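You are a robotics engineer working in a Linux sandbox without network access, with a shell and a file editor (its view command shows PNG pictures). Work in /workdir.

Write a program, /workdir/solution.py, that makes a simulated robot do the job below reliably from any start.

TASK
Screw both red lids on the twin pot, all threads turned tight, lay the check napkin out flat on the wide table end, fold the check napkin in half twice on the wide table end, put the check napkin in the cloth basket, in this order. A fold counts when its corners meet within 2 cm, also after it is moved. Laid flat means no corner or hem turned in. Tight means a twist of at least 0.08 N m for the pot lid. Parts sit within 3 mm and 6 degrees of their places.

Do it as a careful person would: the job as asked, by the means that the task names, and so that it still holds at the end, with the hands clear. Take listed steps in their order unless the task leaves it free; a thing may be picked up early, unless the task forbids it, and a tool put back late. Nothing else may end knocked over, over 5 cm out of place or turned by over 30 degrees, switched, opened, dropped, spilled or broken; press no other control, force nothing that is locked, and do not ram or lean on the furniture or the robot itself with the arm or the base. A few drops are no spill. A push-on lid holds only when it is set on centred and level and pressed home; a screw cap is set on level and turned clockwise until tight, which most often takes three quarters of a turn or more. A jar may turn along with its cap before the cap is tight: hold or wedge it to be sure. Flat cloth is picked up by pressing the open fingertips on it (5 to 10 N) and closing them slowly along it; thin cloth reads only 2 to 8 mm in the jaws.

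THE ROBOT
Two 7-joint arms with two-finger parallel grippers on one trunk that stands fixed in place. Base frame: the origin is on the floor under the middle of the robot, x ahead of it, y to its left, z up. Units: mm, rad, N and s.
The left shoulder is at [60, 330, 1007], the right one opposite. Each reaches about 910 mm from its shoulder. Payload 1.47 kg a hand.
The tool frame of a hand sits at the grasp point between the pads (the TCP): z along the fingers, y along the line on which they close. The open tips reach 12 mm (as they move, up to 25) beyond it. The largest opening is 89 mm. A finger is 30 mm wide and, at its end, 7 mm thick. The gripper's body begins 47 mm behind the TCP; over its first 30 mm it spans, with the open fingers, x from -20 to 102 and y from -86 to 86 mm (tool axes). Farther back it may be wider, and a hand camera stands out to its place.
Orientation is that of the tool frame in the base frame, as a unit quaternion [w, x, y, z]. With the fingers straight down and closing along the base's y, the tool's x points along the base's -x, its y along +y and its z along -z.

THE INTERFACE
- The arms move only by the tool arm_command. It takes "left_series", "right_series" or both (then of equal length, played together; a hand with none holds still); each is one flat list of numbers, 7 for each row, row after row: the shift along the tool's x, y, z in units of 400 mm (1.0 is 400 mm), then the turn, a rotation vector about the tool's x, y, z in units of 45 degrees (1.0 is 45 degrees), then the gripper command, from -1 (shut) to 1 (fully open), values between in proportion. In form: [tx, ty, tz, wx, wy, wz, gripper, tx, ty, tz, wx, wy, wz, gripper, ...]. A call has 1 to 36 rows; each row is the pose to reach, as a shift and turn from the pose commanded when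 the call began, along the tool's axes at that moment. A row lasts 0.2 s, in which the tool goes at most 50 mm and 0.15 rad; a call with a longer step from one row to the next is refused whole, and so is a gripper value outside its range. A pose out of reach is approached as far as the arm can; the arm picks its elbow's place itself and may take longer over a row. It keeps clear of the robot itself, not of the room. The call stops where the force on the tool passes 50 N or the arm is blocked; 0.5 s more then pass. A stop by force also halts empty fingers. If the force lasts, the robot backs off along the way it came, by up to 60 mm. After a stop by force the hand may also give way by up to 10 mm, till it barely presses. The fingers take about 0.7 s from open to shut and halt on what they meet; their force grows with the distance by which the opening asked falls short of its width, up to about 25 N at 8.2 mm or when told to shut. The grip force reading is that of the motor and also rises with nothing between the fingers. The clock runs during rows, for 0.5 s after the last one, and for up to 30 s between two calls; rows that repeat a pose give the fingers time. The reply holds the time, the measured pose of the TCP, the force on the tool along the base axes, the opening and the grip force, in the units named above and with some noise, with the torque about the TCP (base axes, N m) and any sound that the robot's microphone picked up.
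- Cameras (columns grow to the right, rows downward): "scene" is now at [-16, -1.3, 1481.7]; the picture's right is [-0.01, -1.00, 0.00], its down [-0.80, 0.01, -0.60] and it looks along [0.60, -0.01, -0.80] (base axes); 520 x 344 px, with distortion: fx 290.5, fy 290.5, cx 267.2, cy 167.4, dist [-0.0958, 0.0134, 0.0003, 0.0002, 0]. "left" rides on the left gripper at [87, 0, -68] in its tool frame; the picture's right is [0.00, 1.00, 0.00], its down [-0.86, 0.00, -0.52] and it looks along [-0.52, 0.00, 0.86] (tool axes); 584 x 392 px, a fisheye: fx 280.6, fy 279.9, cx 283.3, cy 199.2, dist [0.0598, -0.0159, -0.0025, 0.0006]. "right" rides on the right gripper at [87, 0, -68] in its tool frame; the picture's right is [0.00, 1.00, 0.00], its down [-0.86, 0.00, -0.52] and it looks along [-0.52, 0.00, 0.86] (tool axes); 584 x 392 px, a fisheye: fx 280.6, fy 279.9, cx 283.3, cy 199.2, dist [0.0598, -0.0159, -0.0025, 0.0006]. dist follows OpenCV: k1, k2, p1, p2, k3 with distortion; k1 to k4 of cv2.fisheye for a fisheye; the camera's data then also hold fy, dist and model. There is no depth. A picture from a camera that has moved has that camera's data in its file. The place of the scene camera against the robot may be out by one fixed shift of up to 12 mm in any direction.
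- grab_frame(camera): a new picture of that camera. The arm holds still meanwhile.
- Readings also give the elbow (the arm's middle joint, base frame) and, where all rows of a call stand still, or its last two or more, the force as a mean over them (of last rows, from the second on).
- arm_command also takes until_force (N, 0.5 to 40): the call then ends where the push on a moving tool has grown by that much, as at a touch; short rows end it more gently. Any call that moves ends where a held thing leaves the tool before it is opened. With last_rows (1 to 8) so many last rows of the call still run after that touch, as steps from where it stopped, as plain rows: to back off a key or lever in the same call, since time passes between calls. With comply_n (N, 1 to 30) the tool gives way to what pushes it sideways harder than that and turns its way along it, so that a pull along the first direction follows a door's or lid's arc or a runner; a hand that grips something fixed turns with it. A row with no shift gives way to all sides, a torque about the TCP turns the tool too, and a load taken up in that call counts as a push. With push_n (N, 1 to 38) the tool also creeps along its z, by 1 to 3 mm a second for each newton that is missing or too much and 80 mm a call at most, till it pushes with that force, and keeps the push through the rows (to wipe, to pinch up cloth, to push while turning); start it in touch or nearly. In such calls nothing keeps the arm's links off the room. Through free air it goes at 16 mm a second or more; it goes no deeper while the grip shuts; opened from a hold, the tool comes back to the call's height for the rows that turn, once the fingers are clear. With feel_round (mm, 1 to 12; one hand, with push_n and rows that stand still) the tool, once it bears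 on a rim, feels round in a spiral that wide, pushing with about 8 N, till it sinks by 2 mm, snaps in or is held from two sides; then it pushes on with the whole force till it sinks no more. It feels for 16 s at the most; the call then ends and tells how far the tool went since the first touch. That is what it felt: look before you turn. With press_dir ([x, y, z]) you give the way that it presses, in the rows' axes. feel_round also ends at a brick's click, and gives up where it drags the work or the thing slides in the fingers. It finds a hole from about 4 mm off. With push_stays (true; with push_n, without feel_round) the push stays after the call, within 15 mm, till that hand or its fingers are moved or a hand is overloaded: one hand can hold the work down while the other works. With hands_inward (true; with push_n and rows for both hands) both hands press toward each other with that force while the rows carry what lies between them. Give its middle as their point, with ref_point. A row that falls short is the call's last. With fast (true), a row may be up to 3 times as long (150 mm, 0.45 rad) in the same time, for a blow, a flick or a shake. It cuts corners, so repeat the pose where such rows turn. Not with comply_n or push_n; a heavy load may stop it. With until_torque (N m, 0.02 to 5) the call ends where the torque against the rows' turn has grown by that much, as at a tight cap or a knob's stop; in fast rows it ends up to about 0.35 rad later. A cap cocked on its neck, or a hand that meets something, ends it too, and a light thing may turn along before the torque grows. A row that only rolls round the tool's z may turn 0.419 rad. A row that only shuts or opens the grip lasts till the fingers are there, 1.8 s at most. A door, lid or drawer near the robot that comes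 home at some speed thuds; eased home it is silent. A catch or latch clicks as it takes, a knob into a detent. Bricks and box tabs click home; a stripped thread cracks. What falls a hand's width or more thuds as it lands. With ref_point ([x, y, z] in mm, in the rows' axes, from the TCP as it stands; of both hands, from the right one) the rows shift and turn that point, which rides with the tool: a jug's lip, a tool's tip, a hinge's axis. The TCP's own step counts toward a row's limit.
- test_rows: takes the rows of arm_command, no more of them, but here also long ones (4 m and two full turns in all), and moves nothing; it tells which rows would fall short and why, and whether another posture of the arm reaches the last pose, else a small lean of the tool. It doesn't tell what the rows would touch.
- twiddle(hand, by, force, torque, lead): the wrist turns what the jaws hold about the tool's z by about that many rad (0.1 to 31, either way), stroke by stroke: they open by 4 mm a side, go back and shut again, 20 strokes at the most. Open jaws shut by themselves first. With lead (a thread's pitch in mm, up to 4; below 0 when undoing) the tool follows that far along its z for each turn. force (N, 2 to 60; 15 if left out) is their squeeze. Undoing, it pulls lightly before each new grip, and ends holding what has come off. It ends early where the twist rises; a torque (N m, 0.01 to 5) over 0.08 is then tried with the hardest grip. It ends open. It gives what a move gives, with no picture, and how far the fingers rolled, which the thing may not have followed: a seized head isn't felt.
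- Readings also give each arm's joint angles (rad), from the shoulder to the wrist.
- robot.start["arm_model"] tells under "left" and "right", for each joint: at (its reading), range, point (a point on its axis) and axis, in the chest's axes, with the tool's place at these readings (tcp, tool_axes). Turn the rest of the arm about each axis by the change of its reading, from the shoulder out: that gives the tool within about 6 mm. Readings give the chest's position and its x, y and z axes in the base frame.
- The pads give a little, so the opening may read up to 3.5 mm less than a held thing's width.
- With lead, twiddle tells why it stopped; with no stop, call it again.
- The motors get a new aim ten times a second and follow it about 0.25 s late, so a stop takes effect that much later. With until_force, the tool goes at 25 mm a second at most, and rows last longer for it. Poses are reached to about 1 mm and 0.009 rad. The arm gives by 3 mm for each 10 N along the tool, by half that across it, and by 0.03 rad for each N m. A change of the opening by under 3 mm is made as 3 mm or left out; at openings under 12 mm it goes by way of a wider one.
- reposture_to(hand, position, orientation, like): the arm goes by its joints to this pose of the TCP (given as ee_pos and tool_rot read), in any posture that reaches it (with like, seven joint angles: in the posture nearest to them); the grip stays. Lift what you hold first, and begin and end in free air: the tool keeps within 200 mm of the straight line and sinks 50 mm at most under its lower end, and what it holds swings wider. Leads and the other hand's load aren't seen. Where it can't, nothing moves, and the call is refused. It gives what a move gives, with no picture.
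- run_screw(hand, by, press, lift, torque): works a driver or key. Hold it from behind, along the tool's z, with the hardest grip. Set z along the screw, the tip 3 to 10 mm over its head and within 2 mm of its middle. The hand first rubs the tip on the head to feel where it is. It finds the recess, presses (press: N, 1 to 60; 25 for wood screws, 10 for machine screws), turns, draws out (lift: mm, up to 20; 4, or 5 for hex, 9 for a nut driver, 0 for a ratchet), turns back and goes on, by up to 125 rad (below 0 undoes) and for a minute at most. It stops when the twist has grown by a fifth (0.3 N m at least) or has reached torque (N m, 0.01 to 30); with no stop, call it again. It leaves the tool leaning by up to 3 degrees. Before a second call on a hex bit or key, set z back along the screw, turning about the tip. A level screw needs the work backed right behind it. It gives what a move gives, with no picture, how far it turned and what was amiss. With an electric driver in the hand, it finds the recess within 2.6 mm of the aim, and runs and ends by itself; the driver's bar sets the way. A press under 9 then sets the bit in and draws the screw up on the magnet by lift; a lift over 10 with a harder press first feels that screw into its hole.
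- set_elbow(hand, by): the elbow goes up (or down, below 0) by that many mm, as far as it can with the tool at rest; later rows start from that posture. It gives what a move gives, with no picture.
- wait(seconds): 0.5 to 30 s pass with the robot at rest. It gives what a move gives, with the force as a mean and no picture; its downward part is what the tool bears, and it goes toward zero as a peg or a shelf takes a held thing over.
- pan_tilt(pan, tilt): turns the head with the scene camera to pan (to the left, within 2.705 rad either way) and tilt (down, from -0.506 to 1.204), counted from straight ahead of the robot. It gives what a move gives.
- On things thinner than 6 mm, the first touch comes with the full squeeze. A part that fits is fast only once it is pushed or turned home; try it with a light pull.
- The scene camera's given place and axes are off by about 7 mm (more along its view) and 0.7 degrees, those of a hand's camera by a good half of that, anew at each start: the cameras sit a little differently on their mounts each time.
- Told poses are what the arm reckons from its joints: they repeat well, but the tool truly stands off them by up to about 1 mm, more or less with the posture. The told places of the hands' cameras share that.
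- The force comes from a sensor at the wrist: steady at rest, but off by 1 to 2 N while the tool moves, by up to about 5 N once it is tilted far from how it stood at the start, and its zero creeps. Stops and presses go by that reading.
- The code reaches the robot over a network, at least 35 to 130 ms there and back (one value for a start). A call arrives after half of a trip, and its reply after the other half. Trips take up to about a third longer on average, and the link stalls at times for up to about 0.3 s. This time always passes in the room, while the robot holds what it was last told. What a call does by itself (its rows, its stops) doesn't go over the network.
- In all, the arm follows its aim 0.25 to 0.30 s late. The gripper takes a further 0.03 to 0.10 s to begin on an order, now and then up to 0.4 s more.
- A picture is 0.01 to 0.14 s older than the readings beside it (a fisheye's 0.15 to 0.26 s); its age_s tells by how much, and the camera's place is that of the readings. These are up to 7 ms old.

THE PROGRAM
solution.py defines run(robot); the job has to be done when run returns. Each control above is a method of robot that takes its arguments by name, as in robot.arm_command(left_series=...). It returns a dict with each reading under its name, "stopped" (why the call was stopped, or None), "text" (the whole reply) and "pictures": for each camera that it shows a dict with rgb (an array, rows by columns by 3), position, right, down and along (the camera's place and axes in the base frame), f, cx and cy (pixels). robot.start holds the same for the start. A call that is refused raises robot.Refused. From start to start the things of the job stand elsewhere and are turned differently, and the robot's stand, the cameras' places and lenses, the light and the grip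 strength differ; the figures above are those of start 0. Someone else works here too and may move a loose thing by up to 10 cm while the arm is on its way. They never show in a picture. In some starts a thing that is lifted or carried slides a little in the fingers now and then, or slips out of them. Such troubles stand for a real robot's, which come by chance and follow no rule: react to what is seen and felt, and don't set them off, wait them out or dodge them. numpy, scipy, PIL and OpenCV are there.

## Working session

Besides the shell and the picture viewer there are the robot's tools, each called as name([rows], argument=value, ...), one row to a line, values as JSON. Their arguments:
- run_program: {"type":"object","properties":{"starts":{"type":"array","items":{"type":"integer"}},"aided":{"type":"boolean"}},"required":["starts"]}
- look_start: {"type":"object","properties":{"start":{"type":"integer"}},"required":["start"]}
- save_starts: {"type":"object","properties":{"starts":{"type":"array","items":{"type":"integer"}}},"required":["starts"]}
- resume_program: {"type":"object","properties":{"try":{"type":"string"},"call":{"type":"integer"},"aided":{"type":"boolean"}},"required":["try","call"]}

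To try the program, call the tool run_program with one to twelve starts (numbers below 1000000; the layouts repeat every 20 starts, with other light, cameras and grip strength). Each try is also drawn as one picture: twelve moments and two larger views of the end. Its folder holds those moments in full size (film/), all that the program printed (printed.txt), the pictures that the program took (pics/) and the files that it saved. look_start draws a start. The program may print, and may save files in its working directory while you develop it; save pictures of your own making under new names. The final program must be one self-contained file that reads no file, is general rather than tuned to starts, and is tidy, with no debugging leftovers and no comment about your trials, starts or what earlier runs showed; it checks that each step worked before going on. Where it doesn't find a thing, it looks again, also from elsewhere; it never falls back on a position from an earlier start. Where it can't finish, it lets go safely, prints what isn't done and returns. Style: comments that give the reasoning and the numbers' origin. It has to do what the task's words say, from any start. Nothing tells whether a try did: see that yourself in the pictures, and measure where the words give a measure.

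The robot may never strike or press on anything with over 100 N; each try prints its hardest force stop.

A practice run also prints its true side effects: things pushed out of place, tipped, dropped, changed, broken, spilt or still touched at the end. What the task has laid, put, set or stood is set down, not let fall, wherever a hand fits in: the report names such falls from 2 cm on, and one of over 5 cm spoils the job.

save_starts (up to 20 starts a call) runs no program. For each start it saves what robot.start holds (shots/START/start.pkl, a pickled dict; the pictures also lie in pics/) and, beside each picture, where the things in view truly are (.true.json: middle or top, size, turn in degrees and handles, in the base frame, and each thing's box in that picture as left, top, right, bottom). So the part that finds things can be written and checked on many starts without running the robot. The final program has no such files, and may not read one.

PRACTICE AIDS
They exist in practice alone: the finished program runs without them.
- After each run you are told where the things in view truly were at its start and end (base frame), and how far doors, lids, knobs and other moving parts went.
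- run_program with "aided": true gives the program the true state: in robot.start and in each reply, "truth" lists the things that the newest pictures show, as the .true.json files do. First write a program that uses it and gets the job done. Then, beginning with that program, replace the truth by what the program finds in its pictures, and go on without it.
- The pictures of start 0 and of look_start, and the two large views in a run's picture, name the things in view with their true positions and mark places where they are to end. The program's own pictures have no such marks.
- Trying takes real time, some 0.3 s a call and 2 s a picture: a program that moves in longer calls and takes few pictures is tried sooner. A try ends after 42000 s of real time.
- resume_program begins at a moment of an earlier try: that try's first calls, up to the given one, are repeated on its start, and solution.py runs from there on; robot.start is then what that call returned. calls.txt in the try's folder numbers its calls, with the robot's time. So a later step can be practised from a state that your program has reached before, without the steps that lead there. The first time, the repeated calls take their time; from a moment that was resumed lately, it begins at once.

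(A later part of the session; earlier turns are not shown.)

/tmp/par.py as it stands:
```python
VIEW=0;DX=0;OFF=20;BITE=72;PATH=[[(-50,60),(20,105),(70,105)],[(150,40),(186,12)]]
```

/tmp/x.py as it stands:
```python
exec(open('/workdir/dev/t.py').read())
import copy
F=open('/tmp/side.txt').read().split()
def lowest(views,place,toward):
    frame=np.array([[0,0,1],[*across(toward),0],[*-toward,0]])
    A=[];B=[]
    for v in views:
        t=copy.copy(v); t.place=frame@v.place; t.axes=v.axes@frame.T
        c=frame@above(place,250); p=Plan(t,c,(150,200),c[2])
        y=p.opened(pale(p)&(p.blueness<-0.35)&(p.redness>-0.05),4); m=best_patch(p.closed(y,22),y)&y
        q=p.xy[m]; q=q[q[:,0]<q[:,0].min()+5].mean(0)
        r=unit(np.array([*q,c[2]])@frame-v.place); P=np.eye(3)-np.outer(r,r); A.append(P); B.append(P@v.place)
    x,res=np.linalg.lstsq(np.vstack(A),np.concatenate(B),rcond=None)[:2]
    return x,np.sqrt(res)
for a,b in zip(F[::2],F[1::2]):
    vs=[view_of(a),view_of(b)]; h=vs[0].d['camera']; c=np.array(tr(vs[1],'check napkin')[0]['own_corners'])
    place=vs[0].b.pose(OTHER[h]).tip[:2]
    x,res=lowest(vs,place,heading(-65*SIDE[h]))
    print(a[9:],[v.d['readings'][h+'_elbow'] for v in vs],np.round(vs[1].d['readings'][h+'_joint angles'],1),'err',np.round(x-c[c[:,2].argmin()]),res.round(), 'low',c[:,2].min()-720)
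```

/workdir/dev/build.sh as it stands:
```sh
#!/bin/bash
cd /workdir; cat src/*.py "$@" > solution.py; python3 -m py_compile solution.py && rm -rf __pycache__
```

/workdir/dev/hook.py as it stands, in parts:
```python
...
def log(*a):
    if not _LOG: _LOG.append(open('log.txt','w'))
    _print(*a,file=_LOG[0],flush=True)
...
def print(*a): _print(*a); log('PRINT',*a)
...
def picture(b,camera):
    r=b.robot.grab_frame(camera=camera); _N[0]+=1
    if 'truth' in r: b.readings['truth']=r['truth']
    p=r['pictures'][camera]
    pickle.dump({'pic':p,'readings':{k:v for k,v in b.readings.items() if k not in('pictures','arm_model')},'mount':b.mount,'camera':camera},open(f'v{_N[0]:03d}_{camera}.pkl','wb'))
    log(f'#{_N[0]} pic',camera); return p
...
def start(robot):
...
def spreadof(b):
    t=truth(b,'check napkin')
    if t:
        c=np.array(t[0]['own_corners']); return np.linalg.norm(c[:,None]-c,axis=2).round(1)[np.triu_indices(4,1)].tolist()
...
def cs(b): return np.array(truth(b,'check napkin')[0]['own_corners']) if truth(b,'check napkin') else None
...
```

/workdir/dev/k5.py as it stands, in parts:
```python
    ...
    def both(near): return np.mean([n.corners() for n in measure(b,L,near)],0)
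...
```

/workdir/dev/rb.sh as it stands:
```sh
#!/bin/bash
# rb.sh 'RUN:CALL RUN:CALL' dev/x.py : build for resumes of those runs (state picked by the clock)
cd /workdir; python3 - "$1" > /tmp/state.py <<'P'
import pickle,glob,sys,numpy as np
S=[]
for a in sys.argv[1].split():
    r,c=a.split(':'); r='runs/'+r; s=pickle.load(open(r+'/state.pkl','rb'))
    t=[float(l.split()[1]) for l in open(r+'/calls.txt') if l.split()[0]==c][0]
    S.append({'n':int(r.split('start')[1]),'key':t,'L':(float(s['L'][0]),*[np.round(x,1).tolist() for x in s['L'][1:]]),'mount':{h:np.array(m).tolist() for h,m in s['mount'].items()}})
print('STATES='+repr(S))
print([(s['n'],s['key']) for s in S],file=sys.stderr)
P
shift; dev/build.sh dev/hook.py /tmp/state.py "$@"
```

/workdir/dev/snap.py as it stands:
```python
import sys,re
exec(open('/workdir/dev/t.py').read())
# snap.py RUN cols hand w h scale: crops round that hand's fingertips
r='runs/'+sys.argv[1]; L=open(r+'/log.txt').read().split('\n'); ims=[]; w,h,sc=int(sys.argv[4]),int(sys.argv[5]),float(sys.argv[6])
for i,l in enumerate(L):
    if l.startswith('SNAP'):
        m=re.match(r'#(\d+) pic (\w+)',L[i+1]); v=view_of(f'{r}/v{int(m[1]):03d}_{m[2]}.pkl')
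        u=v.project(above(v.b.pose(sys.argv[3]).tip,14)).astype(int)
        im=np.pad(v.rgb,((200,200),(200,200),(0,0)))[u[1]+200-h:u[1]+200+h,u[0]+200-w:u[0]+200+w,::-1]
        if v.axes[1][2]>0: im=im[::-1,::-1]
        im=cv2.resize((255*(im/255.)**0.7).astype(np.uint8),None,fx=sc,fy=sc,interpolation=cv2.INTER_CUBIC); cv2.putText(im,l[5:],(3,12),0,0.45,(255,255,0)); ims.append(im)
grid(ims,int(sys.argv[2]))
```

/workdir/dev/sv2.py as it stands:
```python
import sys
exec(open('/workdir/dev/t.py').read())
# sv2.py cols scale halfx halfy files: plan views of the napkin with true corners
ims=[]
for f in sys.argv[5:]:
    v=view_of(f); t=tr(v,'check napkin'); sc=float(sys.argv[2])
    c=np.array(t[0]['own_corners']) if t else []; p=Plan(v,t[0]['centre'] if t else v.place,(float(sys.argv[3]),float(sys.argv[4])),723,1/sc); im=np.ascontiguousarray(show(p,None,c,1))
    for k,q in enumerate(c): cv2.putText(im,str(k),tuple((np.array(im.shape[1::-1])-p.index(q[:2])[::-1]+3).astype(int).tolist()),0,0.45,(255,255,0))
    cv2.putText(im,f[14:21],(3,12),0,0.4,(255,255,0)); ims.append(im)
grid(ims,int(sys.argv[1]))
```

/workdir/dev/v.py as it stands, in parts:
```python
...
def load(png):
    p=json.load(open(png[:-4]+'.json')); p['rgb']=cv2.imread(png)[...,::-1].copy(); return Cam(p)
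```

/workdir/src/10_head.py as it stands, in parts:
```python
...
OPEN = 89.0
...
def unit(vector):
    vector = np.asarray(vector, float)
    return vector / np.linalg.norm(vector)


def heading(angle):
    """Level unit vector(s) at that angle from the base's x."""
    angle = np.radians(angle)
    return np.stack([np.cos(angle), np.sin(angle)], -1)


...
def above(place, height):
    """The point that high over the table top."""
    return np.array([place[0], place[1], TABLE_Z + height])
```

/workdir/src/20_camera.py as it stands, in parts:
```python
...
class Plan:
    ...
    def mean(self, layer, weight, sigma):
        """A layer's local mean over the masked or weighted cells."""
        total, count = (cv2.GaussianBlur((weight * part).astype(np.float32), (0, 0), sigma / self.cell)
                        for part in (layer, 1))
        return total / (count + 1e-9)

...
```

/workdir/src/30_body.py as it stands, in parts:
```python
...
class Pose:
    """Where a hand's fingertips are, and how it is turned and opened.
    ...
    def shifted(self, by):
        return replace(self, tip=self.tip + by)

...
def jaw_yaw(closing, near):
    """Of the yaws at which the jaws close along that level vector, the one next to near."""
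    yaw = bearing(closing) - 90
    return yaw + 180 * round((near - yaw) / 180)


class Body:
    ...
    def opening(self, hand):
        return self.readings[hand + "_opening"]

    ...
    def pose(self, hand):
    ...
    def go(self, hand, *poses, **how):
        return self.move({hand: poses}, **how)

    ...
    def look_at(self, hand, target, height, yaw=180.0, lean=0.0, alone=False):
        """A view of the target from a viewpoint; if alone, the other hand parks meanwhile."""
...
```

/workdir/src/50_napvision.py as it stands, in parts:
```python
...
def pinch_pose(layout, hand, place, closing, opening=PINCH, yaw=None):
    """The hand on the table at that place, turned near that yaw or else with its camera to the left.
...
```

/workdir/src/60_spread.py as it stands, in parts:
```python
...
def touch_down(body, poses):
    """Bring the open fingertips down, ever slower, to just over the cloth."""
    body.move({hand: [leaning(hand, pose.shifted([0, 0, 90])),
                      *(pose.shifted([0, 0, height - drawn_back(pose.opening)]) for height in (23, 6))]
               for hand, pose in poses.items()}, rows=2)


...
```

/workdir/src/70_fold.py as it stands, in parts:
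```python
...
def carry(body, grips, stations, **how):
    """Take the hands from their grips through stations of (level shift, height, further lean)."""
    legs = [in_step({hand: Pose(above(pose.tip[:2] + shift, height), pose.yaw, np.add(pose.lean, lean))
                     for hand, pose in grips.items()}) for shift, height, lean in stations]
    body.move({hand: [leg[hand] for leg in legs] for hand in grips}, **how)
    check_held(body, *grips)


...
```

resume_program(try="047_start23", call=74, aided=true)

```text
start 23: the program ran to its end; ended at 221 s after 9 calls; force stops 0; side effects: none; picture: runs/051_start23/film.png
truly, at the start (base frame, mm): twin pot middle [687.0, -292.0, 759.0], turned -94.0 degrees; pot lid middle [586.0, -240.0, 731.0], turned -94.0 degrees; pot lid middle [579.0, -330.0, 731.0], turned -94.0 degrees; check napkin middle [681.0, 21.0, 739.0], its own corners [[618.0, 74.0, 724.0], [660.0, -60.0, 731.0], [633.0, -90.0, 738.0], [725.0, 94.0, 721.0]], 30% lying open; wide table end top [665.0, 0.0, 720.0], turned 90.0 degrees; cloth basket top [609.0, 397.0, 724.0], turned -94.0 degrees; cloth basket middle [609.0, 397.0, 737.0], turned -94.0 degrees; dish cloth middle [581.0, -601.0, 723.0], its own corners [[644.0, -657.0, 721.0], [645.0, -650.0, 723.0], [642.0, -650.0, 724.0], [639.0, -655.0, 725.0]], 27% lying open; food container middle [760.0, -590.0, 746.0], turned 94.0 degrees
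truly, at the end (base frame, mm): twin pot middle [687.0, -292.0, 759.0], turned -94.0 degrees; pot lid middle [586.0, -240.0, 731.0], turned -94.0 degrees; pot lid middle [579.0, -330.0, 731.0], turned -94.0 degrees; check napkin middle [599.0, 373.0, 729.0], its own corners [[652.0, 268.0, 751.0], [648.0, 272.0, 748.0], [683.0, 306.0, 725.0], [655.0, 275.0, 744.0]], 27% lying open; wide table end top [665.0, 0.0, 720.0], turned 90.0 degrees; cloth basket top [609.0, 397.0, 724.0], turned -94.0 degrees; cloth basket middle [609.0, 397.0, 737.0], turned -94.0 degrees; pastry brush middle [795.0, 540.0, 726.0], turned -94.0 degrees; dish cloth middle [581.0, -601.0, 723.0], its own corners [[644.0, -657.0, 721.0], [645.0, -650.0, 723.0], [642.0, -650.0, 724.0], [639.0, -655.0, 725.0]], 27% lying open; pot tray middle [632.0, -288.0, 726.0], turned -94.0 degrees
grip 10.1 [[664.0, 25.0, 721.0], [667.0, 28.0, 723.0], [667.0, 29.0, 726.0], [670.0, 33.0, 724.0]]
at (70, 105) 10.1 [[647.0, 185.0, 722.0], [649.0, 192.0, 725.0], [664.0, 233.0, 724.0], [652.0, 194.0, 725.0]]
at (186, 12) 10.1 [[652.0, 268.0, 751.0], [648.0, 272.0, 748.0], [682.0, 310.0, 725.0], [655.0, 275.0, 744.0]]
basket [6.4, 55.5, 10.3, 53.9, 8.6, 45.9]
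221.2 170
```

```bash
cd /workdir; python3 dev/sv2.py 2 1.8 110 140 $(ls runs/050_start23/v*left.pkl | tail -1) $(ls runs/051_start23/v*left.pkl | tail -1)
```

```text
(no output)
```

View /tmp/m.png

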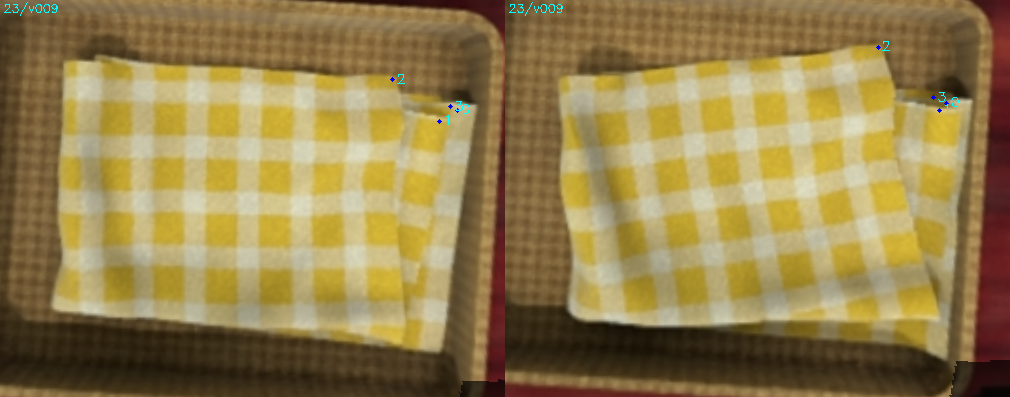

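```bash
cd /workdir
cat > dev/k6.py <<'E'
def run(robot):
    b,L=start(robot)
    def snap(tag):
        if VIEW: log('SNAP',tag,b.opening('left')); b.picture('right')
    try:
        c=np.array([[538.5,242],[533.5,30.5],[671.5,27.5],[677.5,239.5]]); middle,axis=np.array([609.,397]),heading(86)
        on=unit(c[0]+c[3]-c[1]-c[2]); crest=(c[0]+c[3])/2
        if VIEW: b.go('right',Pose(above((470,-60),180),300,(20,0),OPEN),Pose(above((c[0,0]-65,c[0,1]-40),58),360,(60,0),OPEN),rest=2)
        g=pinch_pose(L,'left',crest+(AHD-BITE/2)*on,on,BITE,yaw=180); g=replace(g,lean=-LEAN*on).shifted([0,0,BITE/2*np.sin(np.radians(LEAN))])
        touch_down(b,{'left':g.shifted([0,0,4])}); snap(0)
        p=b.pose('left'); b.go('left',p,replace(p.shifted([*FOLLOW*on,0]),opening=0),rows=6,push_n=PUSH_N); snap(1)
        b.go('left',b.pose('left').shifted([0,12,14]),rows=3); snap(2); print('grip',b.opening('left'),cs(b).tolist())
        if VIEW: b.go('right',Pose(above((400,-60),180),300,(20,0),OPEN))
        grip=replace(b.pose('left'),lean=g.lean)
        wall=middle-126*axis-grip.tip[:2]; held={'left':replace(grip,yaw=jaw_yaw(axis,180))}
        for part in PATH:
            carry(b,held,[(wall+t*axis,h,0) for t,h in part],step=16,rest=2); print('at',part[-1],b.opening('left'),cs(b).tolist())
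        b.grip(['left'],20); b.go('left',b.pose('left').shifted([0,0,70]),step=15); print('basket',spreadof(b)); b.look_at('left',above(L.basket.mean(0),0),300,lean=15)
    except Setback as e: print('SETBACK',e)
    print(b.readings['clock'],round(_time.time()-_T0))
E
echo 'VIEW=1;DX=0;BITE=24;AHD=3;LEAN=0;FOLLOW=-6;PUSH_N=2;PATH=[[(-30,50),(90,50)],[(185,30),(226,12)]]' > /tmp/par.py; dev/rb.sh '047_start23:74' /tmp/par.py dev/k6.py
```

```text
[(23, 196.1)]
```

resume_program(try="047_start23", call=74, aided=true)

```text
start 23: the program ran to its end; ended at 229 s after 14 calls; force stops 0; side effects: none; picture: runs/052_start23/film.png
truly, at the start (base frame, mm): twin pot middle [687.0, -292.0, 759.0], turned -94.0 degrees; pot lid middle [586.0, -240.0, 731.0], turned -94.0 degrees; pot lid middle [579.0, -330.0, 731.0], turned -94.0 degrees; check napkin middle [681.0, 21.0, 739.0], its own corners [[618.0, 74.0, 724.0], [660.0, -60.0, 731.0], [633.0, -90.0, 738.0], [725.0, 94.0, 721.0]], 30% lying open; wide table end top [665.0, 0.0, 720.0], turned 90.0 degrees; cloth basket top [609.0, 397.0, 724.0], turned -94.0 degrees; cloth basket middle [609.0, 397.0, 737.0], turned -94.0 degrees; dish cloth middle [581.0, -601.0, 723.0], its own corners [[644.0, -657.0, 721.0], [645.0, -650.0, 723.0], [642.0, -650.0, 724.0], [639.0, -655.0, 725.0]], 27% lying open; food container middle [760.0, -590.0, 746.0], turned 94.0 degrees
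truly, at the end (base frame, mm): twin pot middle [687.0, -292.0, 759.0], turned -94.0 degrees; pot lid middle [586.0, -240.0, 731.0], turned -94.0 degrees; pot lid middle [579.0, -330.0, 731.0], turned -94.0 degrees; check napkin middle [612.0, 404.0, 726.0], its own corners [[671.0, 298.0, 728.0], [672.0, 301.0, 729.0], [669.0, 301.0, 730.0], [672.0, 302.0, 728.0]], 26% lying open; wide table end top [665.0, 0.0, 720.0], turned 90.0 degrees; cloth basket top [609.0, 397.0, 724.0], turned -94.0 degrees; cloth basket middle [609.0, 397.0, 737.0], turned -94.0 degrees; pastry brush middle [795.0, 540.0, 726.0], turned -94.0 degrees; pot tray middle [632.0, -288.0, 726.0], turned -94.0 degrees
grip 2.9 [[668.0, 40.0, 722.0], [671.0, 45.0, 723.0], [670.0, 45.0, 725.0], [674.0, 49.0, 725.0]]
at (90, 50) 2.9 [[659.0, 180.0, 721.0], [662.0, 184.0, 723.0], [662.0, 185.0, 724.0], [665.0, 189.0, 724.0]]
at (226, 12) 2.9 [[671.0, 298.0, 728.0], [672.0, 301.0, 729.0], [669.0, 301.0, 730.0], [672.0, 303.0, 728.0]]
basket [3.3, 4.1, 4.1, 3.2, 1.4, 3.7]
228.6 289
```

```bash
cd /workdir; echo 'VIEW=1;DX=0;BITE=48;AHD=3;LEAN=8;FOLLOW=-20;PUSH_N=3;PATH=[[(-30,50),(90,50)],[(175,30),(210,14)]]' > /tmp/par.py; dev/rb.sh '047_start23:74' /tmp/par.py dev/k6.py
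```

```text
[(23, 196.1)]
```

resume_program(try="047_start23", call=74, aided=true)

```text
start 23: the program ran to its end; ended at 229 s after 14 calls; force stops 0; side effects: none; picture: runs/053_start23/film.png
truly, at the start (base frame, mm): twin pot middle [687.0, -292.0, 759.0], turned -94.0 degrees; pot lid middle [586.0, -240.0, 731.0], turned -94.0 degrees; pot lid middle [579.0, -330.0, 731.0], turned -94.0 degrees; check napkin middle [681.0, 21.0, 739.0], its own corners [[618.0, 74.0, 724.0], [660.0, -60.0, 731.0], [633.0, -90.0, 738.0], [725.0, 94.0, 721.0]], 30% lying open; wide table end top [665.0, 0.0, 720.0], turned 90.0 degrees; cloth basket top [609.0, 397.0, 724.0], turned -94.0 degrees; cloth basket middle [609.0, 397.0, 737.0], turned -94.0 degrees; dish cloth middle [581.0, -601.0, 723.0], its own corners [[644.0, -657.0, 721.0], [645.0, -650.0, 723.0], [642.0, -650.0, 724.0], [639.0, -655.0, 725.0]], 27% lying open; food container middle [760.0, -590.0, 746.0], turned 94.0 degrees
truly, at the end (base frame, mm): twin pot middle [687.0, -292.0, 759.0], turned -94.0 degrees; pot lid middle [586.0, -240.0, 731.0], turned -94.0 degrees; pot lid middle [579.0, -330.0, 731.0], turned -94.0 degrees; check napkin middle [609.0, 403.0, 726.0], its own corners [[666.0, 289.0, 731.0], [669.0, 310.0, 727.0], [666.0, 310.0, 729.0], [665.0, 290.0, 730.0]], 26% lying open; wide table end top [665.0, 0.0, 720.0], turned 90.0 degrees; cloth basket top [609.0, 397.0, 724.0], turned -94.0 degrees; cloth basket middle [609.0, 397.0, 737.0], turned -94.0 degrees; pastry brush middle [795.0, 540.0, 726.0], turned -94.0 degrees; pot tray middle [632.0, -288.0, 726.0], turned -94.0 degrees
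grip 3.2 [[667.0, 26.0, 723.0], [669.0, 41.0, 726.0], [668.0, 42.0, 727.0], [672.0, 36.0, 726.0]]
at (90, 50) 3.2 [[660.0, 188.0, 724.0], [662.0, 207.0, 725.0], [662.0, 207.0, 726.0], [663.0, 196.0, 724.0]]
at (210, 14) 3.6 [[666.0, 289.0, 731.0], [669.0, 310.0, 727.0], [666.0, 310.0, 729.0], [665.0, 290.0, 730.0]]
basket [21.6, 21.1, 1.7, 3.6, 20.6, 20.0]
228.8 216
```

```bash
cd /workdir; cat > dev/both.sh <<'E'
#!/bin/bash
# both.sh RUN... : side views + last plan view of each run, one row each
cd /workdir; i=0; for r in "$@"; do python3 dev/snap.py $r 9 left 85 60 1.9; cp /tmp/m.png /tmp/a$i.png; python3 dev/sv2.py 1 1.15 99 130 $(ls runs/$r/v*left.pkl | tail -1); cp /tmp/m.png /tmp/b$i.png; i=$((i+1)); done
python3 - $i <<'P'
import cv2,numpy as np,sys
R=[]
for i in range(int(sys.argv[1])):
    a,b=cv2.imread(f'/tmp/a{i}.png'),cv2.imread(f'/tmp/b{i}.png'); h=min(len(a),len(b)); R.append(np.hstack([b[:h],a[:h]]))
W=max(r.shape[1] for r in R); cv2.imwrite('/tmp/m.png',np.vstack([np.pad(r,((0,0),(0,W-r.shape[1]),(0,0))) for r in R]))
P
E
chmod +x dev/both.sh; dev/both.sh 052_start23 053_start23
```

```text
(no output)
```

View /tmp/m.png

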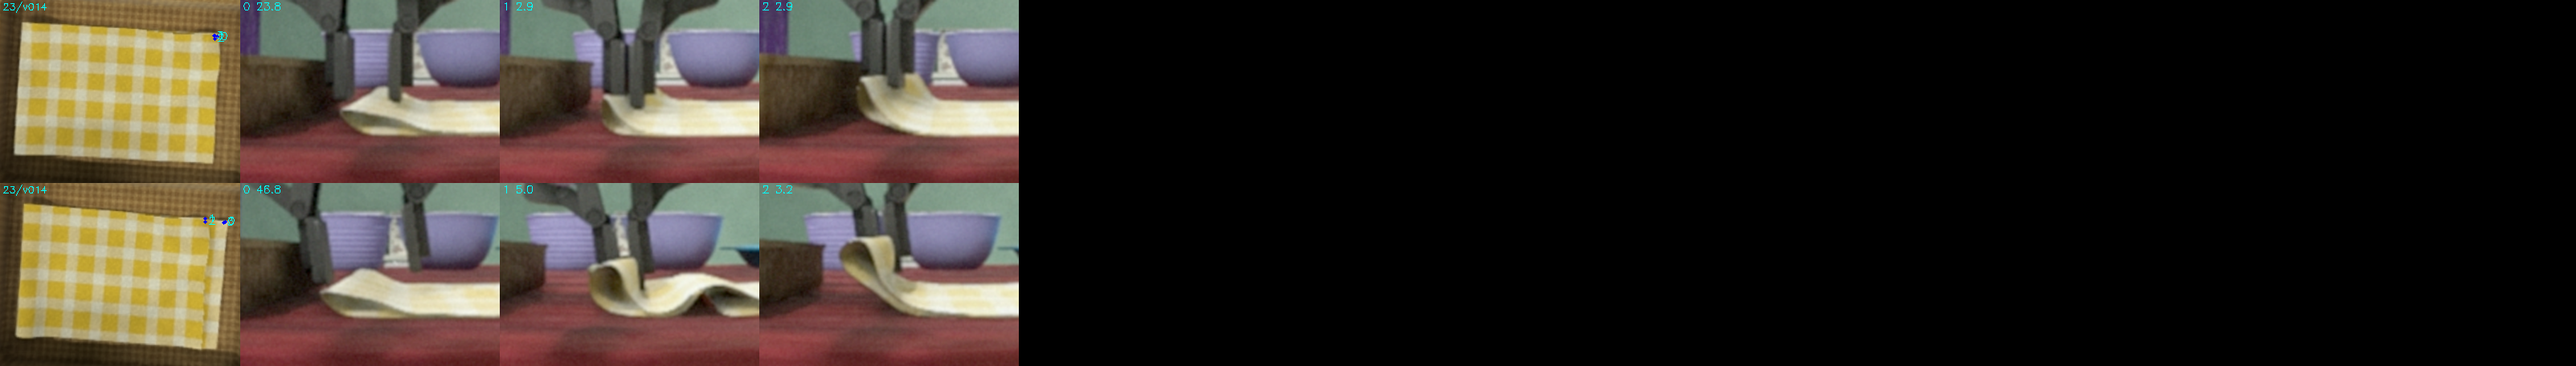

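```bash
cd /workdir; sed -i 's/dev\/snap.py $r 9 left/dev\/snap.py $r 3 left/' dev/both.sh
echo 'VIEW=0;DX=0;BITE=24;AHD=-1;LEAN=0;FOLLOW=-6;PUSH_N=2;PATH=[[(-30,50),(90,50),(185,30),(226,12)]]' > /tmp/par.py; dev/rb.sh '047_start23:74' /tmp/par.py dev/k6.py
```

```text
[(23, 196.1)]
```

resume_program(try="047_start23", call=74, aided=true)

```text
start 23: the program ran to its end; ended at 217 s after 8 calls; force stops 0; side effects: none; picture: runs/054_start23/film.png
truly, at the start (base frame, mm): twin pot middle [687.0, -292.0, 759.0], turned -94.0 degrees; pot lid middle [586.0, -240.0, 731.0], turned -94.0 degrees; pot lid middle [579.0, -330.0, 731.0], turned -94.0 degrees; check napkin middle [681.0, 21.0, 739.0], its own corners [[618.0, 74.0, 724.0], [660.0, -60.0, 731.0], [633.0, -90.0, 738.0], [725.0, 94.0, 721.0]], 30% lying open; wide table end top [665.0, 0.0, 720.0], turned 90.0 degrees; cloth basket top [609.0, 397.0, 724.0], turned -94.0 degrees; cloth basket middle [609.0, 397.0, 737.0], turned -94.0 degrees; dish cloth middle [581.0, -601.0, 723.0], its own corners [[644.0, -657.0, 721.0], [645.0, -650.0, 723.0], [642.0, -650.0, 724.0], [639.0, -655.0, 725.0]], 27% lying open; food container middle [760.0, -590.0, 746.0], turned 94.0 degrees
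truly, at the end (base frame, mm): twin pot middle [687.0, -292.0, 759.0], turned -94.0 degrees; pot lid middle [586.0, -240.0, 731.0], turned -94.0 degrees; pot lid middle [579.0, -330.0, 731.0], turned -94.0 degrees; check napkin middle [610.0, 403.0, 726.0], its own corners [[669.0, 297.0, 728.0], [670.0, 300.0, 729.0], [667.0, 299.0, 730.0], [670.0, 302.0, 728.0]], 26% lying open; wide table end top [665.0, 0.0, 720.0], turned 90.0 degrees; cloth basket top [609.0, 397.0, 724.0], turned -94.0 degrees; cloth basket middle [609.0, 397.0, 737.0], turned -94.0 degrees; pastry brush middle [795.0, 540.0, 726.0], turned -94.0 degrees; dish cloth middle [581.0, -601.0, 723.0], its own corners [[644.0, -657.0, 721.0], [645.0, -650.0, 723.0], [642.0, -650.0, 724.0], [639.0, -655.0, 725.0]], 27% lying open; pot tray middle [632.0, -288.0, 726.0], turned -94.0 degrees
grip 3.2 [[668.0, 37.0, 722.0], [671.0, 41.0, 723.0], [670.0, 41.0, 725.0], [673.0, 46.0, 725.0]]
at (226, 12) 3.2 [[669.0, 297.0, 728.0], [670.0, 300.0, 729.0], [667.0, 299.0, 730.0], [670.0, 302.0, 728.0]]
basket [3.3, 3.5, 5.1, 3.3, 2.2, 4.7]
216.7 130
```

```bash
cd /workdir; echo 'VIEW=0;DX=0;BITE=24;AHD=8;LEAN=0;FOLLOW=-6;PUSH_N=2;PATH=[[(-30,50),(90,50),(185,30),(226,12)]]' > /tmp/par.py; dev/rb.sh '047_start23:74' /tmp/par.py dev/k6.py
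```

```text
[(23, 196.1)]
```

resume_program(try="047_start23", call=74, aided=true)

```text
start 23: the program ran to its end; ended at 207 s after 3 calls; force stops 0; side effects: none; picture: runs/055_start23/film.png
truly, at the start (base frame, mm): twin pot middle [687.0, -292.0, 759.0], turned -94.0 degrees; pot lid middle [586.0, -240.0, 731.0], turned -94.0 degrees; pot lid middle [579.0, -330.0, 731.0], turned -94.0 degrees; check napkin middle [681.0, 21.0, 739.0], its own corners [[618.0, 74.0, 724.0], [660.0, -60.0, 731.0], [633.0, -90.0, 738.0], [725.0, 94.0, 721.0]], 30% lying open; wide table end top [665.0, 0.0, 720.0], turned 90.0 degrees; cloth basket top [609.0, 397.0, 724.0], turned -94.0 degrees; cloth basket middle [609.0, 397.0, 737.0], turned -94.0 degrees; dish cloth middle [581.0, -601.0, 723.0], its own corners [[644.0, -657.0, 721.0], [645.0, -650.0, 723.0], [642.0, -650.0, 724.0], [639.0, -655.0, 725.0]], 27% lying open; food container middle [760.0, -590.0, 746.0], turned 94.0 degrees
truly, at the end (base frame, mm): twin pot middle [687.0, -292.0, 759.0], turned -94.0 degrees; pot lid middle [586.0, -240.0, 731.0], turned -94.0 degrees; pot lid middle [579.0, -330.0, 731.0], turned -94.0 degrees; check napkin middle [607.0, 132.0, 723.0], its own corners [[667.0, 27.0, 722.0], [670.0, 32.0, 724.0], [669.0, 32.0, 725.0], [672.0, 36.0, 725.0]], 26% lying open; wide table end top [665.0, 0.0, 720.0], turned 90.0 degrees; cloth basket top [609.0, 397.0, 724.0], turned -94.0 degrees; cloth basket middle [609.0, 397.0, 737.0], turned -94.0 degrees; pastry brush middle [795.0, 540.0, 726.0], turned -94.0 degrees; dish cloth middle [581.0, -601.0, 723.0], its own corners [[644.0, -657.0, 721.0], [645.0, -650.0, 723.0], [642.0,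 -650.0, 724.0], [639.0, -655.0, 725.0]], 27% lying open; ribbed bowl middle [1020.0, 279.0, 761.0], turned 90.0 degrees; pot tray middle [632.0, -288.0, 726.0], turned -94.0 degrees; wide bowl middle [1012.0, 124.0, 761.0], turned 90.0 degrees; pastry wrapper middle [1034.0, 123.0, 728.0], its own corners [[1067.0, 108.0, 742.0], [1049.0, 147.0, 731.0], [1002.0, 139.0, 726.0], [1014.0, 99.0, 728.0]], 100% lying open
SETBACK stopped in row 3 (left hand): the held thing left the tool; the commanded pose is now the measured one
206.7 38
```

```bash
cd /workdir; cat dev/l1.py; ls shots | tr '\n' ' '; python3 - <<'P'
import json,glob
for n in range(20):
    T=[]
    for f in glob.glob(f'/workdir/shots/{n}/pics/*.true.json'):
        d=json.load(open(f)); T+=d if isinstance(d,list) else d.get('things',[])
    g=lambda name,k:[t for t in T if t['name']==name and k in t][:1]
    tb=g('wide table end','top'); bk=g('cloth basket','centre'); tr=g('pot tray','centre'); np_=g('check napkin','centre')
    if tb and bk:
        f=tb[0]['top'][0]-180; print(n,'front',f,'ty',tb[0]['top'][1],tb[0]['yaw'],'bk',bk[0]['centre'][0]-f,bk[0]['centre'][1],bk[0]['yaw'],'tray',tr and (tr[0]['centre'][0]-f,tr[0]['centre'][1]),'nap',np_ and (np_[0]['centre'][0]-f,np_[0]['centre'][1]))
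P
grep -h "^gap" runs/038_start*/log.txt | uniq | head -30
```

```text
def run(robot):
    b,L=start(robot); b.stage='lids'
    screw_lids(b,L); print('done',b.readings['clock'],round(_time.time()-_T0))
0 1 10 11 12 13 14 15 16 17 18 19 2 3 4 5 6 7 8 9 0 front 385.0 ty 0.0 90.0 bk 153.0 342.0 -94.0 tray [] nap (196.0, 20.0)
1 front 535.0 ty -100.0 90.0 bk 132.0 238.0 -89.0 tray [] nap (196.0, -79.0)
2 front 335.0 ty 50.0 90.0 bk 143.0 394.0 -101.0 tray (148.0, -234.0) nap (196.0, 70.0)
3 front 485.0 ty 0.0 90.0 bk 124.0 397.0 -94.0 tray [] nap (196.0, 21.0)
4 front 385.0 ty 100.0 90.0 bk 134.0 438.0 -85.0 tray [] nap (196.0, 120.0)
5 front 385.0 ty 50.0 90.0 bk 115.0 425.0 -94.0 tray (154.0, -239.0) nap (196.0, 70.0)
6 front 435.0 ty -100.0 90.0 bk 131.0 297.0 -86.0 tray [] nap (196.0, -80.0)
8 front 385.0 ty 0.0 90.0 bk 130.0 438.0 -93.0 tray [] nap (196.0, 20.0)
10 front 385.0 ty 0.0 90.0 bk 145.0 392.0 -89.0 tray (148.0, -324.0) nap (196.0, 20.0)
11 front 435.0 ty 0.0 90.0 bk 155.0 350.0 -92.0 tray (148.0, -286.0) nap (196.0, 20.0)
12 front 385.0 ty 0.0 90.0 bk 145.0 357.0 -83.0 tray (151.0, -291.0) nap (196.0, 20.0)
13 front 335.0 ty 0.0 90.0 bk 141.0 331.0 -88.0 tray (146.0, -326.0) nap (196.0, 20.0)
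14 front 435.0 ty 0.0 90.0 bk 154.0 376.0 -87.0 tray (150.0, -287.0) nap (196.0, 20.0)
15 front 435.0 ty 0.0 90.0 bk 136.0 359.0 -87.0 tray [] nap (196.0, 20.0)
16 front 335.0 ty 100.0 90.0 bk 108.0 497.0 -91.0 tray (143.0, -197.0) nap (196.0, 120.0)
17 front 435.0 ty 0.0 90.0 bk 143.0 404.0 -100.0 tray (153.0, -309.0) nap (196.0, 20.0)
18 front 435.0 ty 50.0 90.0 bk 125.0 464.0 -91.0 tray [] nap (196.0, 70.0)
19 front 385.0 ty -50.0 90.0 bk 126.0 367.0 -84.0 tray (150.0, -360.0) nap (196.0, -30.0)
gap 398 [380.  18.]
gap 428 [380.  34.]
gap 428 [380.  28.]
gap 422 [380.  31.]
gap 426 [380.  32.]
gap 428 [380.  34.]
gap 476 [484.  36.]
gap 472 [484.  36.]
gap 472 [486.  36.]
gap 472 [484.  36.]
gap 424 [430.  11.]
gap 446 [430.  22.]
gap 446 [432.  21.]
gap 444 [430.  21.]
gap 446 [430.  22.]
gap 448 [430.  22.]
gap 448 [332. -13.]
gap 450 [332. -12.]
gap 446 [332. -15.]
gap 444 [332. -15.]
gap 446 [332. -16.]
gap 450 [332. -13.]
gap 484 [332. 133.]
gap 486 [332. 134.]
gap 484 [332. 132.]
gap 484 [334. 132.]
gap 452 [ 530. -114.]
gap 454 [ 528. -113.]
gap 454 [ 528. -114.]
gap 452 [ 530. -114.]
```

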